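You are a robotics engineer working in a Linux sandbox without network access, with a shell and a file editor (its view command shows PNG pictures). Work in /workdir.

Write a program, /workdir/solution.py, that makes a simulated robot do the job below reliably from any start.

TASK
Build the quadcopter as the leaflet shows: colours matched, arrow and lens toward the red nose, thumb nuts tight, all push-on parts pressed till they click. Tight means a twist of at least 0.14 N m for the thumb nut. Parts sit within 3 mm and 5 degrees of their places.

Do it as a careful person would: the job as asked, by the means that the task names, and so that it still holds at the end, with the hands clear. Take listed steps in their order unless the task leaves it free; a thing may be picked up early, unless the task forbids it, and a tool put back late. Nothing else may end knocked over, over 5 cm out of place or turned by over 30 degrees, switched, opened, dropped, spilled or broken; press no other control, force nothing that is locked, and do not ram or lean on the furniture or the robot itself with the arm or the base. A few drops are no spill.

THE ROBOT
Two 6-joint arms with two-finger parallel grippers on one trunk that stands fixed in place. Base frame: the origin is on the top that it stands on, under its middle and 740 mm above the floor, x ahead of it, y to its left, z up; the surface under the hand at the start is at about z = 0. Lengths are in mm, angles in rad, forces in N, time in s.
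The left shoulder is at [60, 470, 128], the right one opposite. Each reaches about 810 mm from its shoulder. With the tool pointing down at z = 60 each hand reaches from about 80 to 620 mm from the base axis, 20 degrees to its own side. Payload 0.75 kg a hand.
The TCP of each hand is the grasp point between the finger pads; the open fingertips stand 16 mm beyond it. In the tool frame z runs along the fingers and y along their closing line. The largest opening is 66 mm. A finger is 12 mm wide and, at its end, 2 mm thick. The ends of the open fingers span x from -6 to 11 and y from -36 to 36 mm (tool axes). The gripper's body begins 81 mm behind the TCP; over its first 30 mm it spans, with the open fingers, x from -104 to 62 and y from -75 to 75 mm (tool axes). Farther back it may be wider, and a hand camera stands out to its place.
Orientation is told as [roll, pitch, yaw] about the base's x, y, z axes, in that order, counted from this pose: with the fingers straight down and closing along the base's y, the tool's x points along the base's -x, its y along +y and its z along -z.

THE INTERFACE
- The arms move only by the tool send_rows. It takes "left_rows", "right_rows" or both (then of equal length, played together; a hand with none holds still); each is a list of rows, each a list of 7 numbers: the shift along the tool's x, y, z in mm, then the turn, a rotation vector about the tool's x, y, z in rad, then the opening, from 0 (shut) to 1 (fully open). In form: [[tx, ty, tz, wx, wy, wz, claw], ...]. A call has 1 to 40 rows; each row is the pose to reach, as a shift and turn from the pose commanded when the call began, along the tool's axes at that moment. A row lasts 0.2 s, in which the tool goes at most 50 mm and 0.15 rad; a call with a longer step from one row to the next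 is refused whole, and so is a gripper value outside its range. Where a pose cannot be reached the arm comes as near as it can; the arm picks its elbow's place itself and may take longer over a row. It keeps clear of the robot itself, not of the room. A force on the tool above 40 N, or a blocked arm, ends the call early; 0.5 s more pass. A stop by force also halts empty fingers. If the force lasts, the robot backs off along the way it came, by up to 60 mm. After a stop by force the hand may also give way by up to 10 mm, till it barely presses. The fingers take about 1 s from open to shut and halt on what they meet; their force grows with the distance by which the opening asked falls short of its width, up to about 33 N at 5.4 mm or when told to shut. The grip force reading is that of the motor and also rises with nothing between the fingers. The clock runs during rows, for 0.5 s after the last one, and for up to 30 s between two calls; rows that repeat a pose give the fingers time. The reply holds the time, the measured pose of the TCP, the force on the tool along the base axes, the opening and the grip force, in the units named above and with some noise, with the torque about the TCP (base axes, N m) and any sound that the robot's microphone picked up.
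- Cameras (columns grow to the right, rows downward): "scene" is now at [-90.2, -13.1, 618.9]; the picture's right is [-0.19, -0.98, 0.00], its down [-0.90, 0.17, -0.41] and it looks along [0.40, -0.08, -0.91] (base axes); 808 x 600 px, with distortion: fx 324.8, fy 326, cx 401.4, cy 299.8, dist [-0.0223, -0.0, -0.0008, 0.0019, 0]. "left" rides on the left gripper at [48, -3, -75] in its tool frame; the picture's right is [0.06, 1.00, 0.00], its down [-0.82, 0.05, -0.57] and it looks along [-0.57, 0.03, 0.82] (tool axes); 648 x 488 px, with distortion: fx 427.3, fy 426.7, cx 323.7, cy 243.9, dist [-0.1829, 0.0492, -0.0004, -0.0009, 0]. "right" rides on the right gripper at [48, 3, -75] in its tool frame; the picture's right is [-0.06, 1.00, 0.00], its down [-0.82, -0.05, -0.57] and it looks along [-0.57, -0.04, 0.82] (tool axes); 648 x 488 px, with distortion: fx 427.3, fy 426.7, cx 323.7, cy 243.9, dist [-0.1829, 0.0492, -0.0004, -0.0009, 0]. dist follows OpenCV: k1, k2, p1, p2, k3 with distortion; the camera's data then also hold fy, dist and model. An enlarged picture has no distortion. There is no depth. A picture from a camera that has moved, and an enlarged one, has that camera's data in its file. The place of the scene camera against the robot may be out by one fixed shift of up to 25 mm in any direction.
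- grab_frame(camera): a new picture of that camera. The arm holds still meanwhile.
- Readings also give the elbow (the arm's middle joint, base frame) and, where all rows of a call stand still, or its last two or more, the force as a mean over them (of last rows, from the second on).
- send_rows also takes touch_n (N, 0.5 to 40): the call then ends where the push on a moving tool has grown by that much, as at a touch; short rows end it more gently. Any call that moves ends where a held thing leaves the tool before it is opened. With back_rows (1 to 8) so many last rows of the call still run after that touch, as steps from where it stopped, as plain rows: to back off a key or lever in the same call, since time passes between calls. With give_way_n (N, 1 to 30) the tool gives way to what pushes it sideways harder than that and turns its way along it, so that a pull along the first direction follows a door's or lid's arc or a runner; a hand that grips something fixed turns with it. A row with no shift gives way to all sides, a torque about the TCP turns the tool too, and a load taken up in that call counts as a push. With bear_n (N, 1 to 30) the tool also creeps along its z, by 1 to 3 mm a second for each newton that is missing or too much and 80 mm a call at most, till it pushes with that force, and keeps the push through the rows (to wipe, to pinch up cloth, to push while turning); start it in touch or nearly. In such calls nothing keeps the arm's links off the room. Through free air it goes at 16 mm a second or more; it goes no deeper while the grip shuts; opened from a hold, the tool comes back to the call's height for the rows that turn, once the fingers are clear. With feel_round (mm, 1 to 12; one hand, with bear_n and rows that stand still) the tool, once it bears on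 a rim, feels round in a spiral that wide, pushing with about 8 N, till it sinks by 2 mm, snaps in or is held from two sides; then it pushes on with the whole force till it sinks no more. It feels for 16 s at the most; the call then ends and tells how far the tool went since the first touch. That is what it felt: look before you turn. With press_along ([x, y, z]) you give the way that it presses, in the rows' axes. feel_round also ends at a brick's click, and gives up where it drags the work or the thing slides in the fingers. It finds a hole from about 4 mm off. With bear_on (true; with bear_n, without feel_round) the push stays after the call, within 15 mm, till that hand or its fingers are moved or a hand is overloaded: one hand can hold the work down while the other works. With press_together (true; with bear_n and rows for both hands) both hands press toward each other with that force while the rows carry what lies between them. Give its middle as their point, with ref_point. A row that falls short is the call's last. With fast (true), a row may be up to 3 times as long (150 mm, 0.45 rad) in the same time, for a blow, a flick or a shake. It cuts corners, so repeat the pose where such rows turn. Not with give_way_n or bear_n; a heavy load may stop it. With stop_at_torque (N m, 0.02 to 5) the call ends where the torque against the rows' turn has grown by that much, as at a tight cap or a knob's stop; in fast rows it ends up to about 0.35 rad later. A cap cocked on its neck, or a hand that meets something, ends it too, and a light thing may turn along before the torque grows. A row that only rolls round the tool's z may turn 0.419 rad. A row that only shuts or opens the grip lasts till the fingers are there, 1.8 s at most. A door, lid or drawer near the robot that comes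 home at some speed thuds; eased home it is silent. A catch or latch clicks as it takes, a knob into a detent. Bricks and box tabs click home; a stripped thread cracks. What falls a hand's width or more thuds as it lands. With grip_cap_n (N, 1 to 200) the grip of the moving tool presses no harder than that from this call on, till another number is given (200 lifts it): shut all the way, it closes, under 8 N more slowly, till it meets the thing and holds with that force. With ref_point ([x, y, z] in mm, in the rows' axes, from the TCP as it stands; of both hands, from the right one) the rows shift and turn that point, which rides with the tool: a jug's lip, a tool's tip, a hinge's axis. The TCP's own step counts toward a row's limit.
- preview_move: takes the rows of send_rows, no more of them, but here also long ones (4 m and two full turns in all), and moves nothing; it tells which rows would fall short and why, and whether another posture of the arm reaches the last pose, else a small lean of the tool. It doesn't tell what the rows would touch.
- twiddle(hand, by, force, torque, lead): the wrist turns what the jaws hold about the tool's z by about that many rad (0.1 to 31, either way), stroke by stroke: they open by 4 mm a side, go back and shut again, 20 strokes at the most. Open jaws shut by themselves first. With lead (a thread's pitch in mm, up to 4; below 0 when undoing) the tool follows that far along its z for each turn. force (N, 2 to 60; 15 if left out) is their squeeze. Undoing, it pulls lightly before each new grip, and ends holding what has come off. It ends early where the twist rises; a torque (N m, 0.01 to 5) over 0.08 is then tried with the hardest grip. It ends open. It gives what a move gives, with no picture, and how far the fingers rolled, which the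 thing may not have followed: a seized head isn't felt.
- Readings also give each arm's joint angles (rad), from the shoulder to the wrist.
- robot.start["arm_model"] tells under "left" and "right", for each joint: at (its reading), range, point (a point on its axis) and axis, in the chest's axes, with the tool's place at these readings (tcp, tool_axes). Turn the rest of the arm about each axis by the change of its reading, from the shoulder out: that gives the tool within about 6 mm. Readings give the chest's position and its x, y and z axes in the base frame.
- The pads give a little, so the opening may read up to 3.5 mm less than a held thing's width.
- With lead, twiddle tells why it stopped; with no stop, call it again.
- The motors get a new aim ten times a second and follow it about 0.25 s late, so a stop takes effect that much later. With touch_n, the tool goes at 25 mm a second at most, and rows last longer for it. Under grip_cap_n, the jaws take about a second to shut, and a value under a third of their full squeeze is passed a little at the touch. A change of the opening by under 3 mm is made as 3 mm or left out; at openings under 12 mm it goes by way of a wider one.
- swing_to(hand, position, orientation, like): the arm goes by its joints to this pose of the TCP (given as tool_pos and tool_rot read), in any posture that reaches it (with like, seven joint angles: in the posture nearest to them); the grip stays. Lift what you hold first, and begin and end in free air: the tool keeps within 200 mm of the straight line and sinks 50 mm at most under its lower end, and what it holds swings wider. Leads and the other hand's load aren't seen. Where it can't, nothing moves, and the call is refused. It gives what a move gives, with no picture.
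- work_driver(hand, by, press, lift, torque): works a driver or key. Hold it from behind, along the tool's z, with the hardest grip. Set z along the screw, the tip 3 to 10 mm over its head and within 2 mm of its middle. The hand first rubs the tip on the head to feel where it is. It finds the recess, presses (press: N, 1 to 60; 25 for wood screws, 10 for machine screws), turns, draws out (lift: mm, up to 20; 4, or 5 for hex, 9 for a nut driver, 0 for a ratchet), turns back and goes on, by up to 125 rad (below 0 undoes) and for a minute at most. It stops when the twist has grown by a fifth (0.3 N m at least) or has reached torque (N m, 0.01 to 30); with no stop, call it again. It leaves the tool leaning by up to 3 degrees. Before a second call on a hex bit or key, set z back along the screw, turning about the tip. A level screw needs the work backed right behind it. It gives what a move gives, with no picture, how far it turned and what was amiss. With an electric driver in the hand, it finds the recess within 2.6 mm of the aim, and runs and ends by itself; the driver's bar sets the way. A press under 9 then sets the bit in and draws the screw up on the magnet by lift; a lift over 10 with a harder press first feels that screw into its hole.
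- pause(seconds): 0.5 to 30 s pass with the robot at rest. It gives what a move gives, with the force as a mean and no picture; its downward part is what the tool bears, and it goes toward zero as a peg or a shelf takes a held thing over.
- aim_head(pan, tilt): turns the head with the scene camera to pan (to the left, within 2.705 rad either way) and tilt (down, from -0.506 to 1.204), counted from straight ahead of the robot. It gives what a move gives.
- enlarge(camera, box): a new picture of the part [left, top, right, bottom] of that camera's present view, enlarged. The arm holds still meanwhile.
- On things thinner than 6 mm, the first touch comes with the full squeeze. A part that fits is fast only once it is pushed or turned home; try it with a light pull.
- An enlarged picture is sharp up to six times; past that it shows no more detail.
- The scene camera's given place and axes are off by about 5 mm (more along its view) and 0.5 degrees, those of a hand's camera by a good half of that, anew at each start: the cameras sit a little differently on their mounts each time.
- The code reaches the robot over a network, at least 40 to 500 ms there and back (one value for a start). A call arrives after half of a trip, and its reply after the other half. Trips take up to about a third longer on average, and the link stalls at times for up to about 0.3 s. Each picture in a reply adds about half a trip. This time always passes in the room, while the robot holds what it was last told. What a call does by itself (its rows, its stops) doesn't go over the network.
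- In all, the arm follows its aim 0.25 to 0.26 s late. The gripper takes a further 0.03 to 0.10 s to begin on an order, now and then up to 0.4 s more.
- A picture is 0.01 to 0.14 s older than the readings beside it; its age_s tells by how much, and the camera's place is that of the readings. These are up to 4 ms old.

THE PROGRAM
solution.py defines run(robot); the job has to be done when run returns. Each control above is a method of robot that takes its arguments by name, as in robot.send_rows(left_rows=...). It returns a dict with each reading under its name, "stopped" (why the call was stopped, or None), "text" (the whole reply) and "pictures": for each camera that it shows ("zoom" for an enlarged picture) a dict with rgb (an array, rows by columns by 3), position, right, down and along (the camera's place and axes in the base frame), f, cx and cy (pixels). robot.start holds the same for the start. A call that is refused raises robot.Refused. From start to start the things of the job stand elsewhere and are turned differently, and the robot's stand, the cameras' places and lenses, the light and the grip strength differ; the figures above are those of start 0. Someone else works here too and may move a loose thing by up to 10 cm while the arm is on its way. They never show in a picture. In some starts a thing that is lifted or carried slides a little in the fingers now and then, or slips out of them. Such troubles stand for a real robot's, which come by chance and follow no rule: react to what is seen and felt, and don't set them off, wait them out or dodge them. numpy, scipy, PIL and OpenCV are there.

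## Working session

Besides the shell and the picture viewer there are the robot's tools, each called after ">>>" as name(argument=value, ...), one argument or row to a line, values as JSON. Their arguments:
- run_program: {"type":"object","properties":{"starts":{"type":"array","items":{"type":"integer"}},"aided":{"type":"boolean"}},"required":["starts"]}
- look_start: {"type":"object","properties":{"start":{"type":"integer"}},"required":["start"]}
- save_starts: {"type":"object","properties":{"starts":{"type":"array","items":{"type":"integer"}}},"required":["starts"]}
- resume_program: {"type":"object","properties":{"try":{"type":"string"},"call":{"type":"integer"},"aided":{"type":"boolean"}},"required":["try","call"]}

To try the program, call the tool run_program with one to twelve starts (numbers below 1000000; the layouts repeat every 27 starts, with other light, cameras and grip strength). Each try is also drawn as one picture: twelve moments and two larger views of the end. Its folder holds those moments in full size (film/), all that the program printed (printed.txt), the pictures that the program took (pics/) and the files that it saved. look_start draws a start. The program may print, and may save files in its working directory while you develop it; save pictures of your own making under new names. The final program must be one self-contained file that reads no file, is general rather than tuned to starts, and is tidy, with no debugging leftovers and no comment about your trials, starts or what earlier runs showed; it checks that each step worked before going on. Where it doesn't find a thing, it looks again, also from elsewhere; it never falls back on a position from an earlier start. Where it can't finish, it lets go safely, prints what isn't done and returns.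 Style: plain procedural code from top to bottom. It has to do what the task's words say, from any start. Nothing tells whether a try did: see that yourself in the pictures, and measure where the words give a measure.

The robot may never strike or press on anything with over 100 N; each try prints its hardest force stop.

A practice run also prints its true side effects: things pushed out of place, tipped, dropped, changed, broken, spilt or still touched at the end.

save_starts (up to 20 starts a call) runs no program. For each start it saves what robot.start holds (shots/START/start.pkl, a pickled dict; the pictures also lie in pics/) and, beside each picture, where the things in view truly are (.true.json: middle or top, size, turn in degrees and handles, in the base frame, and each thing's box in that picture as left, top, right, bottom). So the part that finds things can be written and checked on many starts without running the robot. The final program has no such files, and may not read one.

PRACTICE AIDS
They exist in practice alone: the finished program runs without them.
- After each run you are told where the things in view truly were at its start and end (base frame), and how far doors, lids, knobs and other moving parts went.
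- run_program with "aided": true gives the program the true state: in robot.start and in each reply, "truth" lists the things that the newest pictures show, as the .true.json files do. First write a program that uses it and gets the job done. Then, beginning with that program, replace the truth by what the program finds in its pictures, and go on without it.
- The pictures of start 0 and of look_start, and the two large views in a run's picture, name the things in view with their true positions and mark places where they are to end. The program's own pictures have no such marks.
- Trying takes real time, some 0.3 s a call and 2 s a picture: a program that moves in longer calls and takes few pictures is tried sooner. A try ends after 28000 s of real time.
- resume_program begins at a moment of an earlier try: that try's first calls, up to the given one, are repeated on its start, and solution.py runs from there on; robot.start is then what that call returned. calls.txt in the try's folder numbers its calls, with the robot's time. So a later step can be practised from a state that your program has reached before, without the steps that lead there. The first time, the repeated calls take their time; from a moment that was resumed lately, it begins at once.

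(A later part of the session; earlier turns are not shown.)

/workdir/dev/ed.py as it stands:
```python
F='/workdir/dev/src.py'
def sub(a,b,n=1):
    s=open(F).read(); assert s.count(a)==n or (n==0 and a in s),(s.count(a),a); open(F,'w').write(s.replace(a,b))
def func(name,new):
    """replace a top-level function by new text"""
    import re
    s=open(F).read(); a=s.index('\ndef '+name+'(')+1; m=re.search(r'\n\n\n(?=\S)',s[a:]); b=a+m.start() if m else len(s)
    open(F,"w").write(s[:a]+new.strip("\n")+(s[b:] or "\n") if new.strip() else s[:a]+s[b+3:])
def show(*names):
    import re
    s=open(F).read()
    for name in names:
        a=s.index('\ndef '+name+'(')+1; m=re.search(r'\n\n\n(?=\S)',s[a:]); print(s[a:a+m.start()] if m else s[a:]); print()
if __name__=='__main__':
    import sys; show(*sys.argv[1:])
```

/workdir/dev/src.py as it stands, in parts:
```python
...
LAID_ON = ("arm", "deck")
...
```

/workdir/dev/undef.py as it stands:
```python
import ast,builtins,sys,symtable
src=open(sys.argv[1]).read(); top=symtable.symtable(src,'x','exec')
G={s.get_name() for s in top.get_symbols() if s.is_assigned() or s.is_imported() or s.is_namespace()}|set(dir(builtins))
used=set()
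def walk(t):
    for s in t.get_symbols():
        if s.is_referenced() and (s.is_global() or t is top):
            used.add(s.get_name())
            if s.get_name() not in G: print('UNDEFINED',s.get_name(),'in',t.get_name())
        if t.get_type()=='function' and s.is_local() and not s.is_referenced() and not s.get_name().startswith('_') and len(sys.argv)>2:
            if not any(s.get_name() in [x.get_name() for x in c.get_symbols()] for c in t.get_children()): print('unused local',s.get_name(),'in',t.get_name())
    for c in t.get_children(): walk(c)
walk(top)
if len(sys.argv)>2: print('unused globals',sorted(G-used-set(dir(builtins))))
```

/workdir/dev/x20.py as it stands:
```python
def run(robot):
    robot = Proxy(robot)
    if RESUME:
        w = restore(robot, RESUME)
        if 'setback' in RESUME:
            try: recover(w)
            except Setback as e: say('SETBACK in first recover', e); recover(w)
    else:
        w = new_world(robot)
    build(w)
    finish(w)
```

View /tmp/m.png

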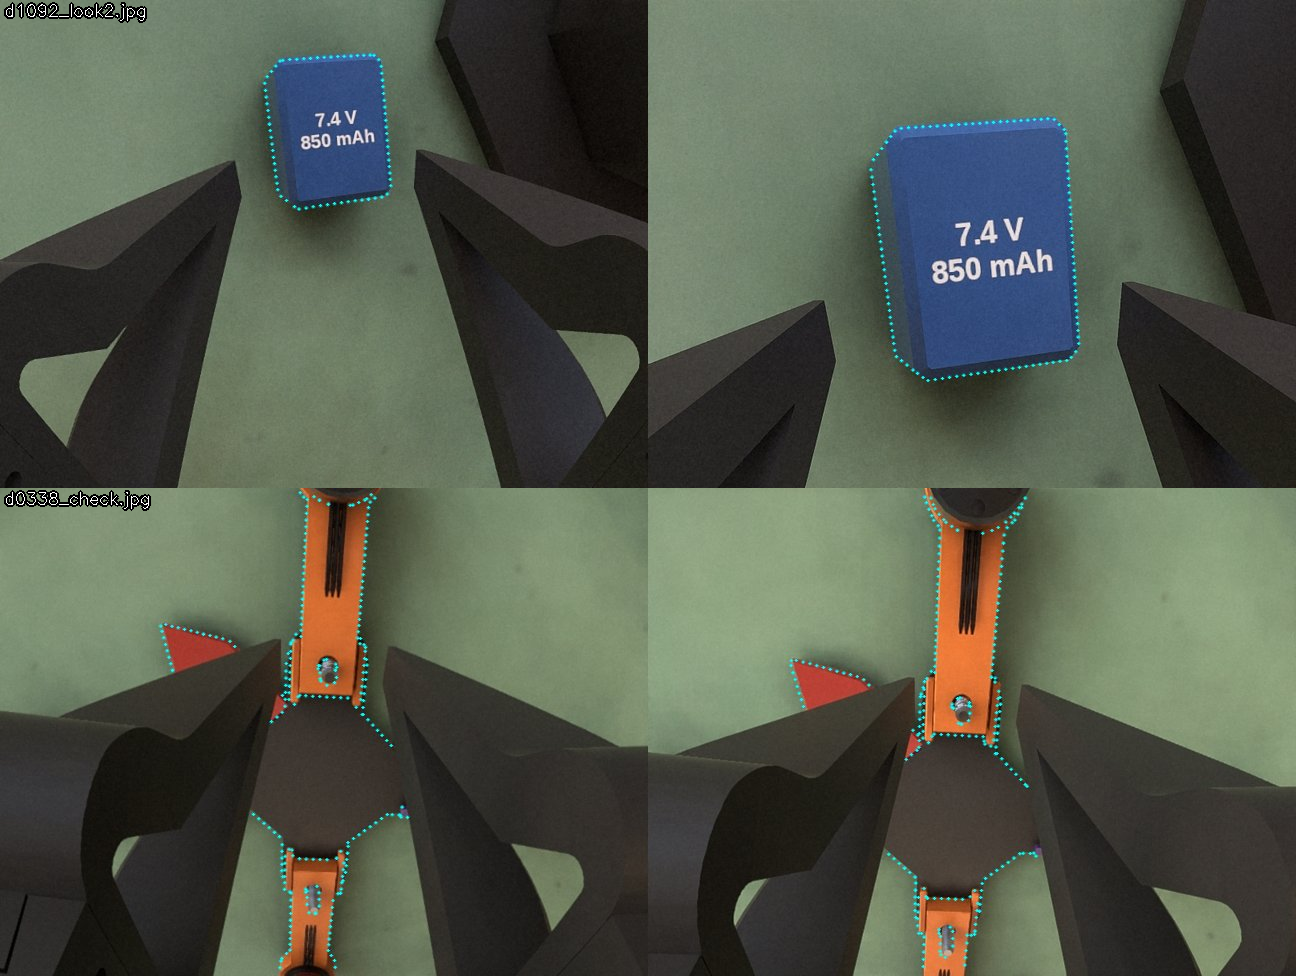

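```bash
cd /workdir/dev; ls; python ed.py check_seat; cat final.sh; cat mk.sh
```

```text
ba.pkl
ba.py
bun.py
bun1.py
bun2.py
cal.pkl
cal1.py
cal2.py
cal3.py
d0000_x.jpg
dbg.py
det1.py
det2.py
ds.py
e.py
e1.py
e10.py
e11.py
e12.py
e2.py
e20.py
e21.py
e22.py
e3.py
e4.py
e5.py
e6.py
e7.py
e8.py
e9.py
ed.py
final.sh
fing.py
fr.py
fr2.py
fr3.py
ini.py
kin1.py
lay.py
lf.py
lg.sh
mk.sh
mont.py
off.py
old
pm.py
poses.pkl
ps.py
ps2.py
pv1.py
pv2.py
pv3.py
pv4.py
pv5.py
rep.py
rests.py
rg.sh
s0000_grip.pkl
sm.sh
src.py
stats.py
sv1.py
sv2.py
sv3.py
t1.py
t2.py
t3.py
t50.py
t51.py
t52.py
t53.py
t54.py
t55.py
t60.py
t61.py
t62.py
t63.py
t64.py
t70.py
t71.py
t72.py
t_b.py
t_c.py
t_g.py
t_g2.py
t_m2.py
t_m3.py
t_m4.py
t_m5.py
t_mount.py
t_rests.py
undef.py
v.py
x0.py
x1.py
x10.py
x10b.py
x11.py
x11b.py
x12.py
x12b.py
x13.py
x13b.py
x14.py
x14b.py
x15.py
x15b.py
x16.py
x16b.py
x17.py
x17b.py
x2.py
x20.py
x21.py
x22.py
x23.py
x24.py
x25.py
x26.py
x28.py
x29.py
x3.py
x4.py
x5.py
x6.py
x7.py
x8.py
x8b.py
x9.py
x9b.py
xlib.py
def check_seat(w, hand, part):
    """Looks whether a part sits on its seat, or on the way into it; if it doesn't, it counts as loose again."""
    body, kind = w["body"], part["kind"]
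    doubt(w, body, [1.5, 1.5, 0, 0, 0, 0.02])
    shot = take_shot(w, hand, apply(body["pose"] @ part["seat"], part["middle"]), part["radius"] + 14)
    dbg_pic(shot, 'check', [(body["solids"], body["pose"])])  #D
    watch_drone(w, shot)
    if kind == "battery": dump(w, shot, 'check')  #D
    home, yaw = shift(0, 0, part["ideal"][2, 3] - part["seat"][2, 3]) @ part["seat"], 0.3 if kind == "propeller" else 0.05
    fits = [fit_on_drone(w, shot, part, shift(0, 0, height) @ home, [1, 1, 3, 0.05, 0.05, yaw], (14, 6))
            for height in (0, 3, 6)[:1 if part["fast"] else 3]]
    seat, quality = max(fits, key=lambda found: found[1] * (0.7 if gap(home, found[0])[2] <= -2.7 else
                                                            1.15 if found is fits[0] else 1))
    off = gap(home, seat)
    say('CHECK', name_of(part), part["fast"], 'q', quality, 'off seat', deg(off))  #D
    height, tilt = (2.7, 0.07) if kind in LAID_ON else (ENTRY[kind][1] + 2.5, 0.12)
    if part["fast"] or quality > 0.3 and norm(off[:2]) < 2.7 and -2.7 < off[2] < height and norm(off[3:5]) < tilt:
        start = home if part["fast"] or kind in LAID_ON else shift(0, 0, off[2]) @ home
        settle(w, part, fit_on_drone(w, shot, part, start, [0.4, 0.4, 0.1, 0.002, 0.002, yaw / 2])[0])
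        return
    dump(w, shot, 'unseated')  #D
    part["seat"] = seat
    loosen(w, part)
    if quality < 0.3 or off[2] <= -2.7:
        lose(part, part["last"])
        expect_tipping(w, part)
    raise Setback(f"the {name_of(part)} does not sit right")

#!/bin/bash
cd /workdir/dev
python - <<'P'
text = "".join(l for l in open("src.py") if not l.rstrip().endswith("#D")).rstrip("\n")
text += '''


def run(robot):
    w = new_world(robot)
    build(w)
    finish(w)
'''
open("../solution.py", "w").write(text)
P
python -m py_compile ../solution.py && rm -rf ../__pycache__ && python undef.py ../solution.py 1
#!/bin/bash
# dev build: mk.sh main.py [resume checkpoint]
cd /workdir/dev
(cat src.py; echo; cat dbg.py) > ../solution.py
echo "RESUME = '$2'" >> ../solution.py
cat $1 >> ../solution.py
cat >> ../solution.py <<'E2'
_run = run
def run(robot):
    try: _run(robot)
    except Exception as e:
        import traceback; say(traceback.format_exc()); print('EXCEPTION', repr(e)[:200])
E2
python -m py_compile ../solution.py && rm -rf ../__pycache__
```

```bash
cd /workdir/dev; cp src.py old/src065.py; python - <<'P'
from ed import *
sub('height, tilt = (2.7, 0.07) if kind in LAID_ON', 'height, tilt = (2.7, 0.085) if kind in LAID_ON')
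P
./mk.sh x20.py; grep -n "0.085" src.py; wc ../solution.py
```

```text
2012:    height, tilt = (2.7, 0.085) if kind in LAID_ON else (ENTRY[kind][1] + 2.5, 0.12)
  2403  15848 120372 ../solution.py
```

>>> run_program(
  starts=[109,110,111,112,113,114,115,116,117,118,119,120],
)

```text
start 109: the program ran to its end; ended at 2168 s after 1507 calls; force stops 0; side effects: none; picture: runs/065_start109/film.png
truly, at the start (base frame, mm): drone body middle [352.0, -26.0, 15.0], turned -50.0 degrees; motor arm middle [79.0, 130.0, 19.0], turned 115.0 degrees; motor arm middle [104.0, 274.0, 19.0], turned 86.0 degrees; motor arm middle [234.0, 259.0, 19.0], turned 62.0 degrees; motor arm middle [345.0, 328.0, 19.0], turned 56.0 degrees; top deck middle [284.0, 494.0, 7.0], turned -38.0 degrees; flight controller middle [196.0, -76.0, 7.0], turned -46.0 degrees; canopy middle [305.0, 102.0, 12.0], turned 135.0 degrees; battery pack middle [220.0, -264.0, 13.0], turned -51.0 degrees; drone camera middle [220.0, -188.0, 11.0], turned -21.0 degrees; antenna middle [304.0, 178.0, 8.0], turned -121.0 degrees; propeller middle [360.0, -151.0, 9.0], turned 156.0 degrees; propeller middle [383.0, -439.0, 9.0], turned 142.0 degrees; propeller middle [498.0, -220.0, 9.0], turned -175.0 degrees; propeller middle [494.0, -328.0, 9.0], turned -160.0 degrees; thumb nut middle [77.0, -48.0, 7.0], turned 154.0 degrees
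truly, at the end (base frame, mm): drone body middle [239.0, 9.0, 15.0], turned 96.0 degrees; motor arm middle [286.0, -43.0, 22.0], turned -39.0 degrees; motor arm middle [171.0, -55.0, 22.0], turned -131.0 degrees; motor arm middle [160.0, 57.0, 22.0], turned 141.0 degrees; motor arm middle [272.0, 70.0, 22.0], turned 53.0 degrees; top deck middle [205.0, 4.0, 24.0], turned 96.0 degrees; canopy middle [222.0, 6.0, 33.0], turned 96.0 degrees; battery pack middle [248.0, -256.0, 15.0], turned 100.0 degrees; drone camera middle [220.0, -188.0, 11.0], turned -21.0 degrees; antenna middle [304.0, 178.0, 8.0], turned -121.0 degrees; propeller middle [360.0, -151.0, 9.0], turned 156.0 degrees; propeller middle [383.0, -439.0, 9.0], turned 142.0 degrees; propeller middle [498.0, -220.0, 9.0], turned -175.0 degrees; propeller middle [494.0, -328.0, 9.0], turned -160.0 degrees; thumb nut middle [260.0, -23.0, 27.0], turned 79.0 degrees; thumb nut middle [252.0, 44.0, 27.0], turned 69.0 degrees
arm: the controller is not where it was
arm: the purple arm slipped out of the fingers
arm: the purple arm slipped out of the fingers
battery: the battery slipped out of the fingers
battery: the fingers missed the battery
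battery: the fingers missed the battery
battery: the battery is not where it was
battery: the fingers missed the battery
battery: the fingers missed the battery
battery: the fingers missed the battery
battery: the fingers missed the battery
battery: the fingers missed the battery
Not done: battery, camera, antenna, propeller, propeller, propeller, propeller

start 110: the program ran to its end; ended at 2071 s after 1492 calls; force stops 0; side effects: none; picture: runs/065_start110/film.png
truly, at the start (base frame, mm): drone body middle [241.0, 65.0, 15.0], turned 85.0 degrees; motor arm middle [187.0, 228.0, 19.0], turned 56.0 degrees; motor arm middle [260.0, 350.0, 19.0], turned 94.0 degrees; motor arm middle [386.0, 152.0, 19.0], turned 118.0 degrees; motor arm middle [373.0, 395.0, 19.0], turned 106.0 degrees; top deck middle [526.0, 269.0, 7.0], turned -78.0 degrees; flight controller middle [440.0, -226.0, 7.0], turned 171.0 degrees; canopy middle [495.0, -159.0, 12.0], turned 60.0 degrees; battery pack middle [282.0, -355.0, 13.0], turned 117.0 degrees; drone camera middle [217.0, -310.0, 11.0], turned -178.0 degrees; antenna middle [276.0, 226.0, 8.0], turned 139.0 degrees; propeller middle [417.0, -98.0, 9.0], turned -102.0 degrees; propeller middle [484.0, -390.0, 9.0], turned 3.0 degrees; propeller middle [471.0, 7.0, 9.0], turned 140.0 degrees; propeller middle [300.0, -161.0, 9.0], turned -70.0 degrees; thumb nut middle [320.0, -36.0, 7.0], turned 15.0 degrees
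truly, at the end (base frame, mm): drone body middle [254.0, 11.0, 15.0], turned 108.0 degrees; motor arm middle [165.0, 41.0, 22.0], turned 155.0 degrees; motor arm middle [201.0, -66.0, 22.0], turned -117.0 degrees; motor arm middle [311.0, -29.0, 22.0], turned -24.0 degrees; motor arm middle [272.0, 79.0, 22.0], turned 66.0 degrees; top deck middle [221.0, 1.0, 24.0], turned 109.0 degrees; canopy middle [237.0, 6.0, 33.0], turned 109.0 degrees; battery pack middle [190.0, -10.0, 34.0], turned 109.0 degrees; drone camera middle [285.0, 22.0, 32.0], turned 109.0 degrees; antenna middle [157.0, -21.0, 44.0], turned -161.0 degrees; propeller middle [139.0, 53.0, 45.0], turned -53.0 degrees; propeller middle [284.0, 105.0, 45.0], turned -84.0 degrees; propeller middle [338.0, -41.0, 45.0], turned 128.0 degrees; propeller middle [188.0, -92.0, 45.0], turned 124.0 degrees; thumb nut middle [259.0, 49.0, 27.0], turned 180.0 degrees; thumb nut middle [195.0, 27.0, 27.0], turned 67.0 degrees
arm: the nut is not where it was
arm: the body slipped out of the fingers
The quadcopter is built.

start 111: the program ran to its end; ended at 2787 s after 1696 calls; force stops 0; side effects: none; picture: runs/065_start111/film.png
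truly, at the start (base frame, mm): drone body middle [225.0, 38.0, 15.0], turned 42.0 degrees; motor arm middle [202.0, 180.0, 19.0], turned 113.0 degrees; motor arm middle [229.0, 308.0, 19.0], turned 89.0 degrees; motor arm middle [290.0, 207.0, 19.0], turned 72.0 degrees; motor arm middle [324.0, 371.0, 19.0], turned 93.0 degrees; top deck middle [438.0, 190.0, 7.0], turned -147.0 degrees; flight controller middle [489.0, -46.0, 7.0], turned 134.0 degrees; canopy middle [352.0, -90.0, 12.0], turned -158.0 degrees; battery pack middle [398.0, -353.0, 13.0], turned 134.0 degrees; drone camera middle [103.0, -320.0, 11.0], turned 43.0 degrees; antenna middle [498.0, 314.0, 8.0], turned -171.0 degrees; propeller middle [393.0, -264.0, 9.0], turned 124.0 degrees; propeller middle [270.0, -360.0, 9.0], turned -36.0 degrees; propeller middle [398.0, -468.0, 9.0], turned -75.0 degrees; propeller middle [171.0, -149.0, 9.0], turned -36.0 degrees; thumb nut middle [284.0, -133.0, 7.0], turned 174.0 degrees
truly, at the end (base frame, mm): drone body middle [214.0, 52.0, 15.0], turned -172.0 degrees; motor arm middle [167.0, -28.0, 22.0], turned -128.0 degrees; motor arm middle [280.0, -15.0, 22.0], turned -39.0 degrees; motor arm middle [265.0, 101.0, 22.0], turned 54.0 degrees; motor arm middle [153.0, 85.0, 22.0], turned 142.0 degrees; top deck middle [219.0, 18.0, 24.0], turned -172.0 degrees; canopy middle [217.0, 35.0, 33.0], turned -82.0 degrees; battery pack middle [224.0, -14.0, 34.0], turned 8.0 degrees; drone camera middle [210.0, 85.0, 32.0], turned -172.0 degrees; antenna middle [228.0, -49.0, 44.0], turned 94.0 degrees; propeller middle [282.0, 124.0, 45.0], turned 84.0 degrees; propeller middle [302.0, -33.0, 45.0], turned 141.0 degrees; propeller middle [150.0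, -51.0, 45.0], turned 143.0 degrees; propeller middle [130.0, 102.0, 45.0], turned 143.0 degrees; thumb nut middle [187.0, -3.0, 27.0], turned 129.0 degrees; thumb nut middle [254.0, 6.0, 27.0], turned 148.0 degrees
arm: the orange arm slipped out of the fingers
arm: the orange arm is not to be seen on the table
arm: the orange arm does not sit right
arm: the orange arm is not where it was
nut: the nut slipped out of the fingers
nut: the nut lies otherwise than it did
controller: the controller does not sit right
The quadcopter is built.

start 112: the program ran to its end; ended at 2121 s after 1481 calls; force stops 0; side effects: none; picture: runs/065_start112/film.png
truly, at the start (base frame, mm): drone body middle [435.0, -99.0, 15.0], turned -33.0 degrees; motor arm middle [308.0, 98.0, 19.0], turned 87.0 degrees; top deck middle [432.0, 123.0, 7.0], turned 148.0 degrees; flight controller middle [314.0, -174.0, 7.0], turned 61.0 degrees; canopy middle [472.0, -307.0, 12.0], turned -77.0 degrees; drone camera middle [317.0, -434.0, 11.0], turned -8.0 degrees; propeller middle [543.0, -314.0, 9.0], turned 115.0 degrees; propeller middle [278.0, -38.0, 9.0], turned 97.0 degrees; propeller middle [466.0, -533.0, 9.0], turned 3.0 degrees; thumb nut middle [303.0, -507.0, 7.0], turned -62.0 degrees; quadcopter leaflet middle [641.0, -33.0, 133.0], turned -89.0 degrees
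truly, at the end (base frame, mm): drone body middle [257.0, 12.0, 15.0], turned 100.0 degrees; motor arm middle [173.0, 54.0, 22.0], turned 148.0 degrees; motor arm middle [194.0, -58.0, 22.0], turned -126.0 degrees; motor arm middle [307.0, -37.0, 22.0], turned -33.0 degrees; motor arm middle [285.0, 75.0, 22.0], turned 57.0 degrees; top deck middle [223.0, 5.0, 24.0], turned 100.0 degrees; canopy middle [240.0, 8.0, 33.0], turned 10.0 degrees; battery pack middle [191.0, 0.0, 34.0], turned 101.0 degrees; drone camera middle [289.0, 17.0, 32.0], turned 100.0 degrees; antenna middle [156.0, -7.0, 44.0], turned -173.0 degrees; propeller middle [331.0, -53.0, 45.0], turned -124.0 degrees; propeller middle [177.0, -81.0, 45.0], turned -126.0 degrees; thumb nut middle [267.0, 48.0, 27.0], turned 15.0 degrees; thumb nut middle [279.0, -19.0, 27.0], turned 14.0 degrees; thumb nut middle [200.0, 36.0, 27.0], turned 84.0 degrees
arm: the nut is not where it was
The quadcopter is built.

start 113: the program ran to its end; ended at 2109 s after 1330 calls; force stops 0; side effects: none; picture: runs/065_start113/film.png
truly, at the start (base frame, mm): drone body middle [237.0, -91.0, 15.0], turned 45.0 degrees; motor arm middle [141.0, 107.0, 19.0], turned 118.0 degrees; motor arm middle [105.0, 271.0, 19.0], turned 51.0 degrees; motor arm middle [210.0, 221.0, 19.0], turned 93.0 degrees; motor arm middle [328.0, 345.0, 19.0], turned 123.0 degrees; top deck middle [396.0, 145.0, 7.0], turned 137.0 degrees; flight controller middle [400.0, -2.0, 7.0], turned -59.0 degrees; canopy middle [307.0, -502.0, 12.0], turned 0.0 degrees; battery pack middle [243.0, -403.0, 13.0], turned 128.0 degrees; drone camera middle [178.0, -398.0, 11.0], turned -6.0 degrees; antenna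 middle [211.0, 80.0, 8.0], turned 128.0 degrees; propeller middle [429.0, -238.0, 9.0], turned -31.0 degrees; propeller middle [496.0, -340.0, 9.0], turned 105.0 degrees; propeller middle [215.0, -317.0, 9.0], turned 31.0 degrees; propeller middle [397.0, -128.0, 9.0], turned -151.0 degrees; thumb nut middle [335.0, -232.0, 7.0], turned -135.0 degrees
truly, at the end (base frame, mm): drone body middle [219.0, -30.0, 15.0], turned 5.0 degrees; motor arm middle [165.0, -75.0, 22.0], turned -129.0 degrees; motor arm middle [157.0, 40.0, 22.0], turned 138.0 degrees; motor arm middle [270.0, 48.0, 22.0], turned 49.0 degrees; motor arm middle [279.0, -65.0, 22.0], turned -41.0 degrees; top deck middle [216.0, 5.0, 24.0], turned 5.0 degrees; canopy middle [217.0, -13.0, 33.0], turned 95.0 degrees; battery pack middle [213.0, 37.0, 34.0], turned 6.0 degrees; drone camera middle [222.0, -63.0, 32.0], turned 5.0 degrees; antenna middle [210.0, 72.0, 44.0], turned 100.0 degrees; propeller middle [147.0, -98.0, 45.0], turned 141.0 degrees; propeller middle [300.0, -84.0, 45.0], turned -41.0 degrees; propeller middle [289.0, 70.0, 45.0], turned -70.0 degrees; propeller middle [135.0, 60.0, 45.0], turned -42.0 degrees; thumb nut middle [181.0, 18.0, 27.0], turned 37.0 degrees; thumb nut middle [186.0, -49.0, 27.0], turned 85.0 degrees
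The quadcopter is built.

start 114: the program ran to its end; ended at 2546 s after 1592 calls; force stops 0; side effects: none; picture: runs/065_start114/film.png
truly, at the start (base frame, mm): drone body middle [212.0, 16.0, 15.0], turned -85.0 degrees; motor arm middle [233.0, 154.0, 19.0], turned 109.0 degrees; motor arm middle [233.0, 271.0, 19.0], turned 72.0 degrees; motor arm middle [424.0, 152.0, 19.0], turned 57.0 degrees; motor arm middle [292.0, 193.0, 19.0], turned 87.0 degrees; top deck middle [462.0, 294.0, 7.0], turned -74.0 degrees; flight controller middle [370.0, 10.0, 7.0], turned 137.0 degrees; canopy middle [411.0, -189.0, 12.0], turned -28.0 degrees; battery pack middle [128.0, -91.0, 13.0], turned -59.0 degrees; drone camera middle [273.0, -497.0, 11.0], turned -66.0 degrees; antenna middle [152.0, 147.0, 8.0], turned -19.0 degrees; propeller middle [215.0, -313.0, 9.0], turned 119.0 degrees; propeller middle [283.0, -170.0, 9.0], turned -122.0 degrees; propeller middle [315.0, -305.0, 9.0], turned 63.0 degrees; propeller middle [423.0, -548.0, 9.0], turned -36.0 degrees; thumb nut middle [312.0, -43.0, 7.0], turned 44.0 degrees
truly, at the end (base frame, mm): drone body middle [212.0, 9.0, 15.0], turned -82.0 degrees; motor arm middle [294.0, -35.0, 22.0], turned -34.0 degrees; motor arm middle [182.0, -54.0, 22.0], turned -125.0 degrees; motor arm middle [163.0, 59.0, 22.0], turned 145.0 degrees; motor arm middle [277.0, 77.0, 22.0], turned 54.0 degrees; top deck middle [247.0, 13.0, 24.0], turned -82.0 degrees; canopy middle [230.0, 11.0, 33.0], turned -81.0 degrees; battery pack middle [279.0, 18.0, 34.0], turned 99.0 degrees; drone camera middle [180.0, 4.0, 32.0], turned -81.0 degrees; antenna middle [314.0, 23.0, 44.0], turned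 -16.0 degrees; propeller middle [139.0, 75.0, 45.0], turned -64.0 degrees; propeller middle [165.0, -78.0, 45.0], turned 146.0 degrees; propeller middle [319.0, -52.0, 45.0], turned 27.0 degrees; propeller middle [294.0, 101.0, 45.0], turned 84.0 degrees; thumb nut middle [258.0, 50.0, 27.0], turned -93.0 degrees; thumb nut middle [201.0, -27.0, 27.0], turned 175.0 degrees
arm: the battery is not where it was
The quadcopter is built.

start 115: the program ran to its end; ended at 2044 s after 1397 calls; force stops 0; side effects: none; picture: runs/065_start115/film.png
truly, at the start (base frame, mm): drone body middle [172.0, 27.0, 15.0], turned 16.0 degrees; motor arm middle [223.0, 246.0, 19.0], turned 63.0 degrees; motor arm middle [250.0, 392.0, 19.0], turned 115.0 degrees; motor arm middle [377.0, 233.0, 19.0], turned 80.0 degrees; motor arm middle [320.0, 399.0, 19.0], turned 99.0 degrees; top deck middle [492.0, 420.0, 7.0], turned 10.0 degrees; flight controller middle [314.0, 143.0, 7.0], turned 159.0 degrees; canopy middle [259.0, -237.0, 12.0], turned -15.0 degrees; battery pack middle [116.0, -178.0, 13.0], turned 101.0 degrees; drone camera middle [457.0, -122.0, 11.0], turned -75.0 degrees; antenna middle [456.0, 231.0, 8.0], turned -147.0 degrees; propeller middle [272.0, 6.0, 9.0], turned 100.0 degrees; propeller middle [645.0, -300.0, 9.0], turned 146.0 degrees; propeller middle [243.0, -348.0, 9.0], turned 21.0 degrees; propeller middle [381.0, -319.0, 9.0], turned -34.0 degrees; thumb nut middle [353.0, -10.0, 7.0], turned 145.0 degrees
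truly, at the end (base frame, mm): drone body middle [230.0, 24.0, 15.0], turned 173.0 degrees; motor arm middle [291.0, 58.0, 22.0], turned 40.0 degrees; motor arm middle [277.0, -57.0, 22.0], turned -54.0 degrees; motor arm middle [165.0, -44.0, 22.0], turned -141.0 degrees; motor arm middle [178.0, 69.0, 22.0], turned 129.0 degrees; top deck middle [226.0, -11.0, 24.0], turned 173.0 degrees; canopy middle [228.0, 6.0, 33.0], turned -7.0 degrees; battery pack middle [222.0, -44.0, 34.0], turned 173.0 degrees; drone camera middle [234.0, 56.0, 32.0], turned 174.0 degrees; antenna middle [218.0, -78.0, 44.0], turned -124.0 degrees; propeller middle [314.0, 76.0, 45.0], turned -110.0 degrees; thumb nut middle [198.0, 44.0, 27.0], turned -81.0 degrees; thumb nut middle [266.0, 36.0, 27.0], turned 174.0 degrees; thumb nut middle [190.0, -23.0, 27.0], turned -59.0 degrees
The quadcopter is built.

start 116: the program ran to its end; ended at 2426 s after 1449 calls; force stops 0; side effects: none; picture: runs/065_start116/film.png
truly, at the start (base frame, mm): drone body middle [189.0, 25.0, 15.0], turned -93.0 degrees; motor arm middle [177.0, 257.0, 19.0], turned 84.0 degrees; motor arm middle [199.0, 407.0, 19.0], turned 98.0 degrees; motor arm middle [455.0, 222.0, 19.0], turned 50.0 degrees; motor arm middle [269.0, 420.0, 19.0], turned 99.0 degrees; top deck middle [525.0, 410.0, 7.0], turned -6.0 degrees; flight controller middle [474.0, 112.0, 7.0], turned -173.0 degrees; canopy middle [465.0, -127.0, 12.0], turned 131.0 degrees; battery pack middle [425.0, -448.0, 13.0], turned 92.0 degrees; drone camera middle [279.0, -310.0, 11.0], turned 38.0 degrees; antenna middle [258.0, 155.0, 8.0], turned -2.0 degrees; propeller middle [425.0, -37.0, 9.0], turned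 130.0 degrees; propeller middle [215.0, -125.0, 9.0], turned 128.0 degrees; propeller middle [309.0, -218.0, 9.0], turned 119.0 degrees; propeller middle [398.0, -322.0, 9.0], turned -50.0 degrees; thumb nut middle [587.0, -278.0, 7.0], turned 103.0 degrees
truly, at the end (base frame, mm): drone body middle [188.0, 5.0, 15.0], turned -91.0 degrees; motor arm middle [262.0, -52.0, 22.0], turned -43.0 degrees; motor arm middle [263.0, 63.0, 22.0], turned 47.0 degrees; motor arm middle [148.0, 63.0, 22.0], turned 134.0 degrees; motor arm middle [147.0, -51.0, 22.0], turned -137.0 degrees; top deck middle [223.0, 5.0, 24.0], turned -91.0 degrees; canopy middle [205.0, 5.0, 33.0], turned -1.0 degrees; battery pack middle [255.0, 4.0, 34.0], turned -91.0 degrees; drone camera middle [155.0, 6.0, 32.0], turned -91.0 degrees; antenna middle [290.0, 3.0, 44.0], turned -32.0 degrees; propeller middle [128.0, 84.0, 45.0], turned 164.0 degrees; propeller middle [126.0, -71.0, 45.0], turned -136.0 degrees; propeller middle [283.0, -72.0, 45.0], turned -44.0 degrees; propeller middle [282.0, 84.0, 45.0], turned 46.0 degrees; thumb nut middle [172.0, 39.0, 27.0], turned 57.0 degrees; thumb nut middle [171.0, -29.0, 27.0], turned -47.0 degrees
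battery: the battery slipped out of the fingers
The quadcopter is built.

start 117: the program ran to its end; ended at 2142 s after 1493 calls; force stops 0; side effects: none; picture: runs/065_start117/film.png
truly, at the start (base frame, mm): drone body middle [332.0, 91.0, 15.0], turned -95.0 degrees; motor arm middle [183.0, 265.0, 19.0], turned 109.0 degrees; motor arm middle [217.0, 373.0, 19.0], turned 87.0 degrees; motor arm middle [316.0, 237.0, 19.0], turned 104.0 degrees; motor arm middle [291.0, 392.0, 19.0], turned 85.0 degrees; top deck middle [424.0, 288.0, 7.0], turned -161.0 degrees; flight controller middle [373.0, -32.0, 7.0], turned 170.0 degrees; canopy middle [519.0, -396.0, 12.0], turned -75.0 degrees; battery pack middle [346.0, -321.0, 13.0], turned 126.0 degrees; drone camera middle [305.0, -104.0, 11.0], turned -120.0 degrees; antenna middle [107.0, 79.0, 8.0], turned -144.0 degrees; propeller middle [213.0, -282.0, 9.0], turned 80.0 degrees; propeller middle [427.0, -115.0, 9.0], turned -101.0 degrees; propeller middle [283.0, -422.0, 9.0], turned 77.0 degrees; propeller middle [493.0, -244.0, 9.0], turned -95.0 degrees; thumb nut middle [469.0, 95.0, 7.0], turned 38.0 degrees
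truly, at the end (base frame, mm): drone body middle [223.0, 47.0, 15.0], turned -178.0 degrees; motor arm middle [279.0, 90.0, 22.0], turned 47.0 degrees; motor arm middle [282.0, -26.0, 22.0], turned -45.0 degrees; motor arm middle [169.0, -30.0, 22.0], turned -131.0 degrees; motor arm middle [163.0, 83.0, 22.0], turned 140.0 degrees; top deck middle [223.0, 12.0, 24.0], turned -178.0 degrees; canopy middle [222.0, 30.0, 33.0], turned 2.0 degrees; battery pack middle [224.0, -20.0, 34.0], turned -178.0 degrees; drone camera middle [221.0, 80.0, 32.0], turned -178.0 degrees; antenna middle [226.0, -55.0, 44.0], turned -85.0 degrees; propeller middle [151.0, -52.0, 45.0], turned -131.0 degrees; propeller middle [141.0, 102.0, 45.0], turned -41.0 degrees; propeller middle [298.0, 111.0, 45.0], turned -163.0 degrees; propeller middle [302.0, -47.0, 45.0], turned 166.0 degrees; thumb nut middle [188.0, 63.0, 27.0], turned 147.0 degrees; thumb nut middle [256.0, 65.0, 27.0], turned -180.0 degrees
antenna: the antenna is not where it was
antenna: the antenna lies otherwise than it did
The quadcopter is built.

start 118: the program ran to its end; ended at 2430 s after 1637 calls; force stops 0; side effects: none; picture: runs/065_start118/film.png
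truly, at the start (base frame, mm): drone body middle [294.0, -59.0, 15.0], turned -9.0 degrees; motor arm middle [222.0, 131.0, 19.0], turned 109.0 degrees; motor arm middle [228.0, 254.0, 19.0], turned 115.0 degrees; motor arm middle [399.0, 94.0, 19.0], turned 101.0 degrees; motor arm middle [319.0, 315.0, 19.0], turned 110.0 degrees; top deck middle [455.0, 350.0, 7.0], turned -151.0 degrees; flight controller middle [48.0, -228.0, 7.0], turned 27.0 degrees; canopy middle [349.0, -578.0, 12.0], turned 22.0 degrees; battery pack middle [445.0, -190.0, 13.0], turned 7.0 degrees; drone camera middle [132.0, -312.0, 11.0], turned 47.0 degrees; antenna middle [182.0, 363.0, 8.0], turned 25.0 degrees; propeller middle [414.0, -86.0, 9.0], turned -155.0 degrees; propeller middle [485.0, -339.0, 9.0], turned -107.0 degrees; propeller middle [504.0, 46.0, 9.0], turned -89.0 degrees; propeller middle [219.0, -470.0, 9.0], turned 143.0 degrees; thumb nut middle [288.0, -258.0, 7.0], turned 178.0 degrees
truly, at the end (base frame, mm): drone body middle [250.0, -26.0, 15.0], turned 95.0 degrees; motor arm middle [170.0, 22.0, 22.0], turned 142.0 degrees; motor arm middle [285.0, 33.0, 22.0], turned 49.0 degrees; motor arm middle [294.0, -80.0, 22.0], turned -42.0 degrees; motor arm middle [180.0, -89.0, 22.0], turned -132.0 degrees; top deck middle [215.0, -29.0, 24.0], turned 95.0 degrees; canopy middle [232.0, -28.0, 33.0], turned 5.0 degrees; battery pack middle [182.0, -32.0, 34.0], turned -85.0 degrees; drone camera middle [282.0, -23.0, 32.0], turned 94.0 degrees; antenna middle [147.0, -35.0, 44.0], turned -141.0 degrees; propeller middle [147.0, 40.0, 45.0], turned 142.0 degrees; propeller middle [161.0, -111.0, 45.0], turned 108.0 degrees; propeller middle [315.0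, -100.0, 45.0], turned -72.0 degrees; propeller middle [304.0, 55.0, 45.0], turned 19.0 degrees; thumb nut middle [202.0, -65.0, 27.0], turned 83.0 degrees; thumb nut middle [263.0, 9.0, 27.0], turned 25.0 degrees
deck: the deck does not sit right
deck: the deck is not to be seen on the table
The quadcopter is built.

start 119: the program ran to its end; ended at 2257 s after 1471 calls; force stops 0; side effects: none; picture: runs/065_start119/film.png
truly, at the start (base frame, mm): drone body middle [330.0, 53.0, 15.0], turned -8.0 degrees; motor arm middle [252.0, 207.0, 19.0], turned 61.0 degrees; motor arm middle [261.0, 336.0, 19.0], turned 89.0 degrees; motor arm middle [321.0, 246.0, 19.0], turned 88.0 degrees; motor arm middle [308.0, 373.0, 19.0], turned 93.0 degrees; top deck middle [489.0, 295.0, 7.0], turned 94.0 degrees; flight controller middle [415.0, -397.0, 7.0], turned 18.0 degrees; canopy middle [326.0, -61.0, 12.0], turned -101.0 degrees; battery pack middle [408.0, -108.0, 13.0], turned -49.0 degrees; drone camera middle [217.0, -98.0, 11.0], turned -17.0 degrees; propeller middle [288.0, -185.0, 9.0], turned 176.0 degrees; propeller middle [405.0, -287.0, 9.0], turned 45.0 degrees; propeller middle [547.0, -335.0, 9.0], turned -55.0 degrees; propeller middle [491.0, -454.0, 9.0], turned 61.0 degrees; thumb nut middle [202.0, 39.0, 7.0], turned 1.0 degrees; thumb nut middle [40.0, -250.0, 7.0], turned 123.0 degrees
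truly, at the end (base frame, mm): drone body middle [244.0, 20.0, 15.0], turned 97.0 degrees; motor arm middle [165.0, 69.0, 22.0], turned 139.0 degrees; motor arm middle [278.0, 81.0, 22.0], turned 49.0 degrees; motor arm middle [290.0, -34.0, 22.0], turned -40.0 degrees; motor arm middle [176.0, -44.0, 22.0], turned -131.0 degrees; top deck middle [209.0, 15.0, 24.0], turned 97.0 degrees; canopy middle [227.0, 17.0, 33.0], turned 7.0 degrees; battery pack middle [177.0, 12.0, 34.0], turned -83.0 degrees; drone camera middle [277.0, 23.0, 32.0], turned 97.0 degrees; antenna middle [142.0, 8.0, 44.0], turned -173.0 degrees; propeller middle [143.0, 88.0, 45.0], turned 110.0 degrees; propeller middle [297.0, 103.0, 45.0], turned -130.0 degrees; propeller middle [313.0, -52.0, 45.0], turned 140.0 degrees; propeller middle [157.0, -66.0, 45.0], turned -10.0 degrees; thumb nut middle [257.0, 55.0, 27.0], turned 32.0 degrees; thumb nut middle [198.0, -20.0, 27.0], turned 115.0 degrees
The quadcopter is built.

start 120: the program ran to its end; ended at 2681 s after 1460 calls; force stops 0; side effects: none; picture: runs/065_start120/film.png
truly, at the start (base frame, mm): drone body middle [298.0, -19.0, 15.0], turned -4.0 degrees; motor arm middle [231.0, 262.0, 19.0], turned 76.0 degrees; motor arm middle [261.0, 378.0, 19.0], turned 95.0 degrees; motor arm middle [342.0, 220.0, 19.0], turned 108.0 degrees; motor arm middle [348.0, 383.0, 19.0], turned 83.0 degrees; top deck middle [481.0, 304.0, 7.0], turned -84.0 degrees; flight controller middle [270.0, 177.0, 7.0], turned 121.0 degrees; canopy middle [450.0, -213.0, 12.0], turned -56.0 degrees; battery pack middle [158.0, -308.0, 13.0], turned 179.0 degrees; drone camera middle [281.0, -277.0, 11.0],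 turned 120.0 degrees; antenna middle [297.0, 482.0, 8.0], turned 162.0 degrees; propeller middle [418.0, 14.0, 9.0], turned -106.0 degrees; propeller middle [415.0, -367.0, 9.0], turned 177.0 degrees; propeller middle [321.0, -147.0, 9.0], turned -49.0 degrees; propeller middle [510.0, -373.0, 9.0], turned 66.0 degrees; thumb nut middle [161.0, -365.0, 7.0], turned 23.0 degrees
truly, at the end (base frame, mm): drone body middle [215.0, 14.0, 15.0], turned -174.0 degrees; motor arm middle [268.0, 60.0, 22.0], turned 50.0 degrees; motor arm middle [278.0, -55.0, 22.0], turned -41.0 degrees; motor arm middle [166.0, -66.0, 22.0], turned -129.0 degrees; motor arm middle [154.0, 49.0, 22.0], turned 139.0 degrees; top deck middle [218.0, -21.0, 24.0], turned -174.0 degrees; canopy middle [217.0, -4.0, 33.0], turned 6.0 degrees; battery pack middle [221.0, -53.0, 34.0], turned -175.0 degrees; drone camera middle [212.0, 47.0, 32.0], turned -174.0 degrees; antenna middle [225.0, -88.0, 44.0], turned -101.0 degrees; propeller middle [287.0, 82.0, 45.0], turned 22.0 degrees; propeller middle [132.0, 69.0, 45.0], turned 140.0 degrees; propeller middle [147.0, -88.0, 45.0], turned 140.0 degrees; propeller middle [300.0, -74.0, 45.0], turned -11.0 degrees; thumb nut middle [247.0, 34.0, 27.0], turned -70.0 degrees; thumb nut middle [254.0, -34.0, 27.0], turned 60.0 degrees
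The quadcopter is built.
```

```bash
cd /workdir/dev; grep -n "SETBACK\|=====" ../runs/065_start109/dbg.txt | cut -c1-170 | tail -40; ls ../runs/065_start109 | head -30; ls ../runs/065_start109 | wc -l; cat rg.sh v.py
```

```text
23:[88] ===== carry canopy 0.0 left [305.36 106.11  12.19] [390. 260.] pinch x 0.0 False
34:[118] ===== carry body 1.0 right [353.01 -21.72  14.49] [232.  30.] pinch x 0.0 False
43:[149] ===== fetch purple arm 0 2.9 left lean 20.05 [342.6  333.26  18.85]
75:[198] ===== fetch orange arm 1 1.4 left lean 9.74 [232.13 262.99  18.91]
107:[246] ===== fetch purple arm 2 3.7 left lean 0.0 [101.73 276.75  18.83]
114:[259] SETBACK arm 2 the purple arm slipped out of the fingers
116:[267] ===== carry purple arm 1.1 left [127.56 259.83  11.53] [297.51 360.  ] pinch x 62.0 False
137:[297] ===== fetch purple arm 2 1.9 left lean 9.74 [329.95 358.61  18.97]
150:[311] SETBACK arm 2 the purple arm slipped out of the fingers
152:[320] ===== carry purple arm 0.9 left [324.05 367.19  18.43] [290.   307.51] pinch x 62.0 False
173:[353] ===== fetch purple arm 2 1.4 left lean 9.74 [292.12 336.89  18.97]
212:[404] ===== fetch orange arm 3 5.7 left lean 0.0 [ 77.26 131.67  18.89]
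243:[455] ===== fetch deck None 0.5 left lean 0.0 [280.07 499.39   6.98]
274:[509] ===== carry nut 3.4 right [  67.52 -236.51    6.54] [390.  40.] pinch x 0.0 False
283:[539] ===== fetch nut 0 1.0 left lean 0.0 [390.78  40.25   6.52]
340:[659] ===== fetch nut 1 2.1 right lean 0.0 [ 390.62 -304.08    6.47]
418:[873] ===== fetch nut 2 0.9 right lean 0.0 [ 87.1  -95.62   6.49]
504:[1090] ===== carry nut 3.6 right [ 77.37 -46.44   6.55] [ 110. -140.] pinch x 0.0 False
513:[1115] ===== fetch nut 3 0.7 right lean 0.0 [ 111.11 -139.61    6.52]
570:[1240] ===== fetch controller None 0.0 left lean 0.0 [391.04 158.18   6.63]
599:[1279] ===== fetch canopy None 0.7 left lean 0.0 [391.93 258.94  12.16]
630:[1323] ===== fetch battery None 0.7 right lean 9.74 [ 223.85 -261.32   12.86]
639:[1341] SETBACK battery None the battery slipped out of the fingers
641:[1350] ===== fetch battery None 1.6 right lean 0.0 [ 233.26 -242.34   13.  ]
647:[1364] SETBACK battery None the fingers missed the battery
649:[1366] ===== fetch battery None 3.9 right lean 20.05 [ 233.8  -243.44   13.09]
654:[1381] SETBACK battery None the fingers missed the battery
656:[1383] ===== fetch battery None 4.5 right lean 20.05 [ 233.   -243.39   13.21]
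660:[1387] SETBACK battery None the battery is not where it was
662:[1389] ===== fetch battery None 7.3 right lean 20.05 [ 227.56 -246.97   13.  ]
668:[1405] SETBACK battery None the fingers missed the battery
670:[1407] ===== carry battery 5.6 right [ 230.97 -242.41   13.14] [ 250. -260.] pinch x 0.0 False
680:[1437] ===== fetch battery None 0.7 right lean 9.74 [ 251.86 -257.85   13.05]
686:[1452] SETBACK battery None the fingers missed the battery
688:[1454] ===== fetch battery None 0.7 right lean 9.74 [ 252.88 -258.76   13.03]
693:[1471] SETBACK battery None the fingers missed the battery
695:[1473] ===== fetch battery None 1.6 right lean 0.0 [ 251.   -257.05   13.13]
701:[1487] SETBACK battery None the fingers missed the battery
703:[1489] ===== fetch battery None 1.6 right lean 0.0 [ 251.48 -253.86   13.22]
708:[1503] SETBACK battery None the fingers missed the battery
calls.txt
ck0044_survey.pkl
ck0052_setback.pkl
ck0198_arm0.pkl
ck0246_arm1.pkl
ck0259_setback.pkl
ck0311_setback.pkl
ck0404_arm2.pkl
ck0455_arm3.pkl
ck0509_deckNone.pkl
ck0659_nut0.pkl
ck0873_nut1.pkl
ck1090_nut2.pkl
ck1240_nut3.pkl
ck1279_controllerNone.pkl
ck1323_canopyNone.pkl
ck1341_setback.pkl
ck1364_setback.pkl
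ck1381_setback.pkl
ck1387_setback.pkl
ck1405_setback.pkl
ck1452_setback.pkl
ck1471_setback.pkl
ck1487_setback.pkl
ck1503_setback.pkl
d0019_lookout.jpg
d0021_lookout.jpg
d0023_lookout.jpg
d0025_lookout.jpg
d0027_lookout.jpg
221
#!/bin/bash
# rg.sh RUN from to [file]
awk -v a=$2 -v b=$3 '{n=substr($1,2,length($1)-2)+0; if(n>=a&&n<=b) print}' /workdir/runs/$1/${4:-dbg.txt} | cut -c1-${W:-200} | head -${N:-60}
import sys,glob,cv2,numpy as np,os
# v.py RUN pat [pat...] : stack debug pictures
run=sorted(glob.glob(f'/workdir/runs/{sys.argv[1]}*'))[0]
F=[f for p in sys.argv[2:] for f in sorted(glob.glob(f'{run}/d*{p}*.jpg'))]
I=[]
for f in F:
    a=cv2.imread(f)
    if a.shape[1]<1296: a=np.hstack([a,a*0])
    a=cv2.resize(a,None,fx=.7,fy=.7,interpolation=cv2.INTER_AREA) if len(F)>2 else a
    cv2.putText(a,os.path.basename(f),(4,16),0,.55,(0,0,0),3); cv2.putText(a,os.path.basename(f),(4,16),0,.55,(255,255,255),1); I.append(a)
c=2 if len(I)>2 else 1
while len(I)%c: I.append(I[0]*0)
cv2.imwrite('/tmp/m.png',np.vstack([np.hstack(I[i:i+c]) for i in range(0,len(I),c)]))
```

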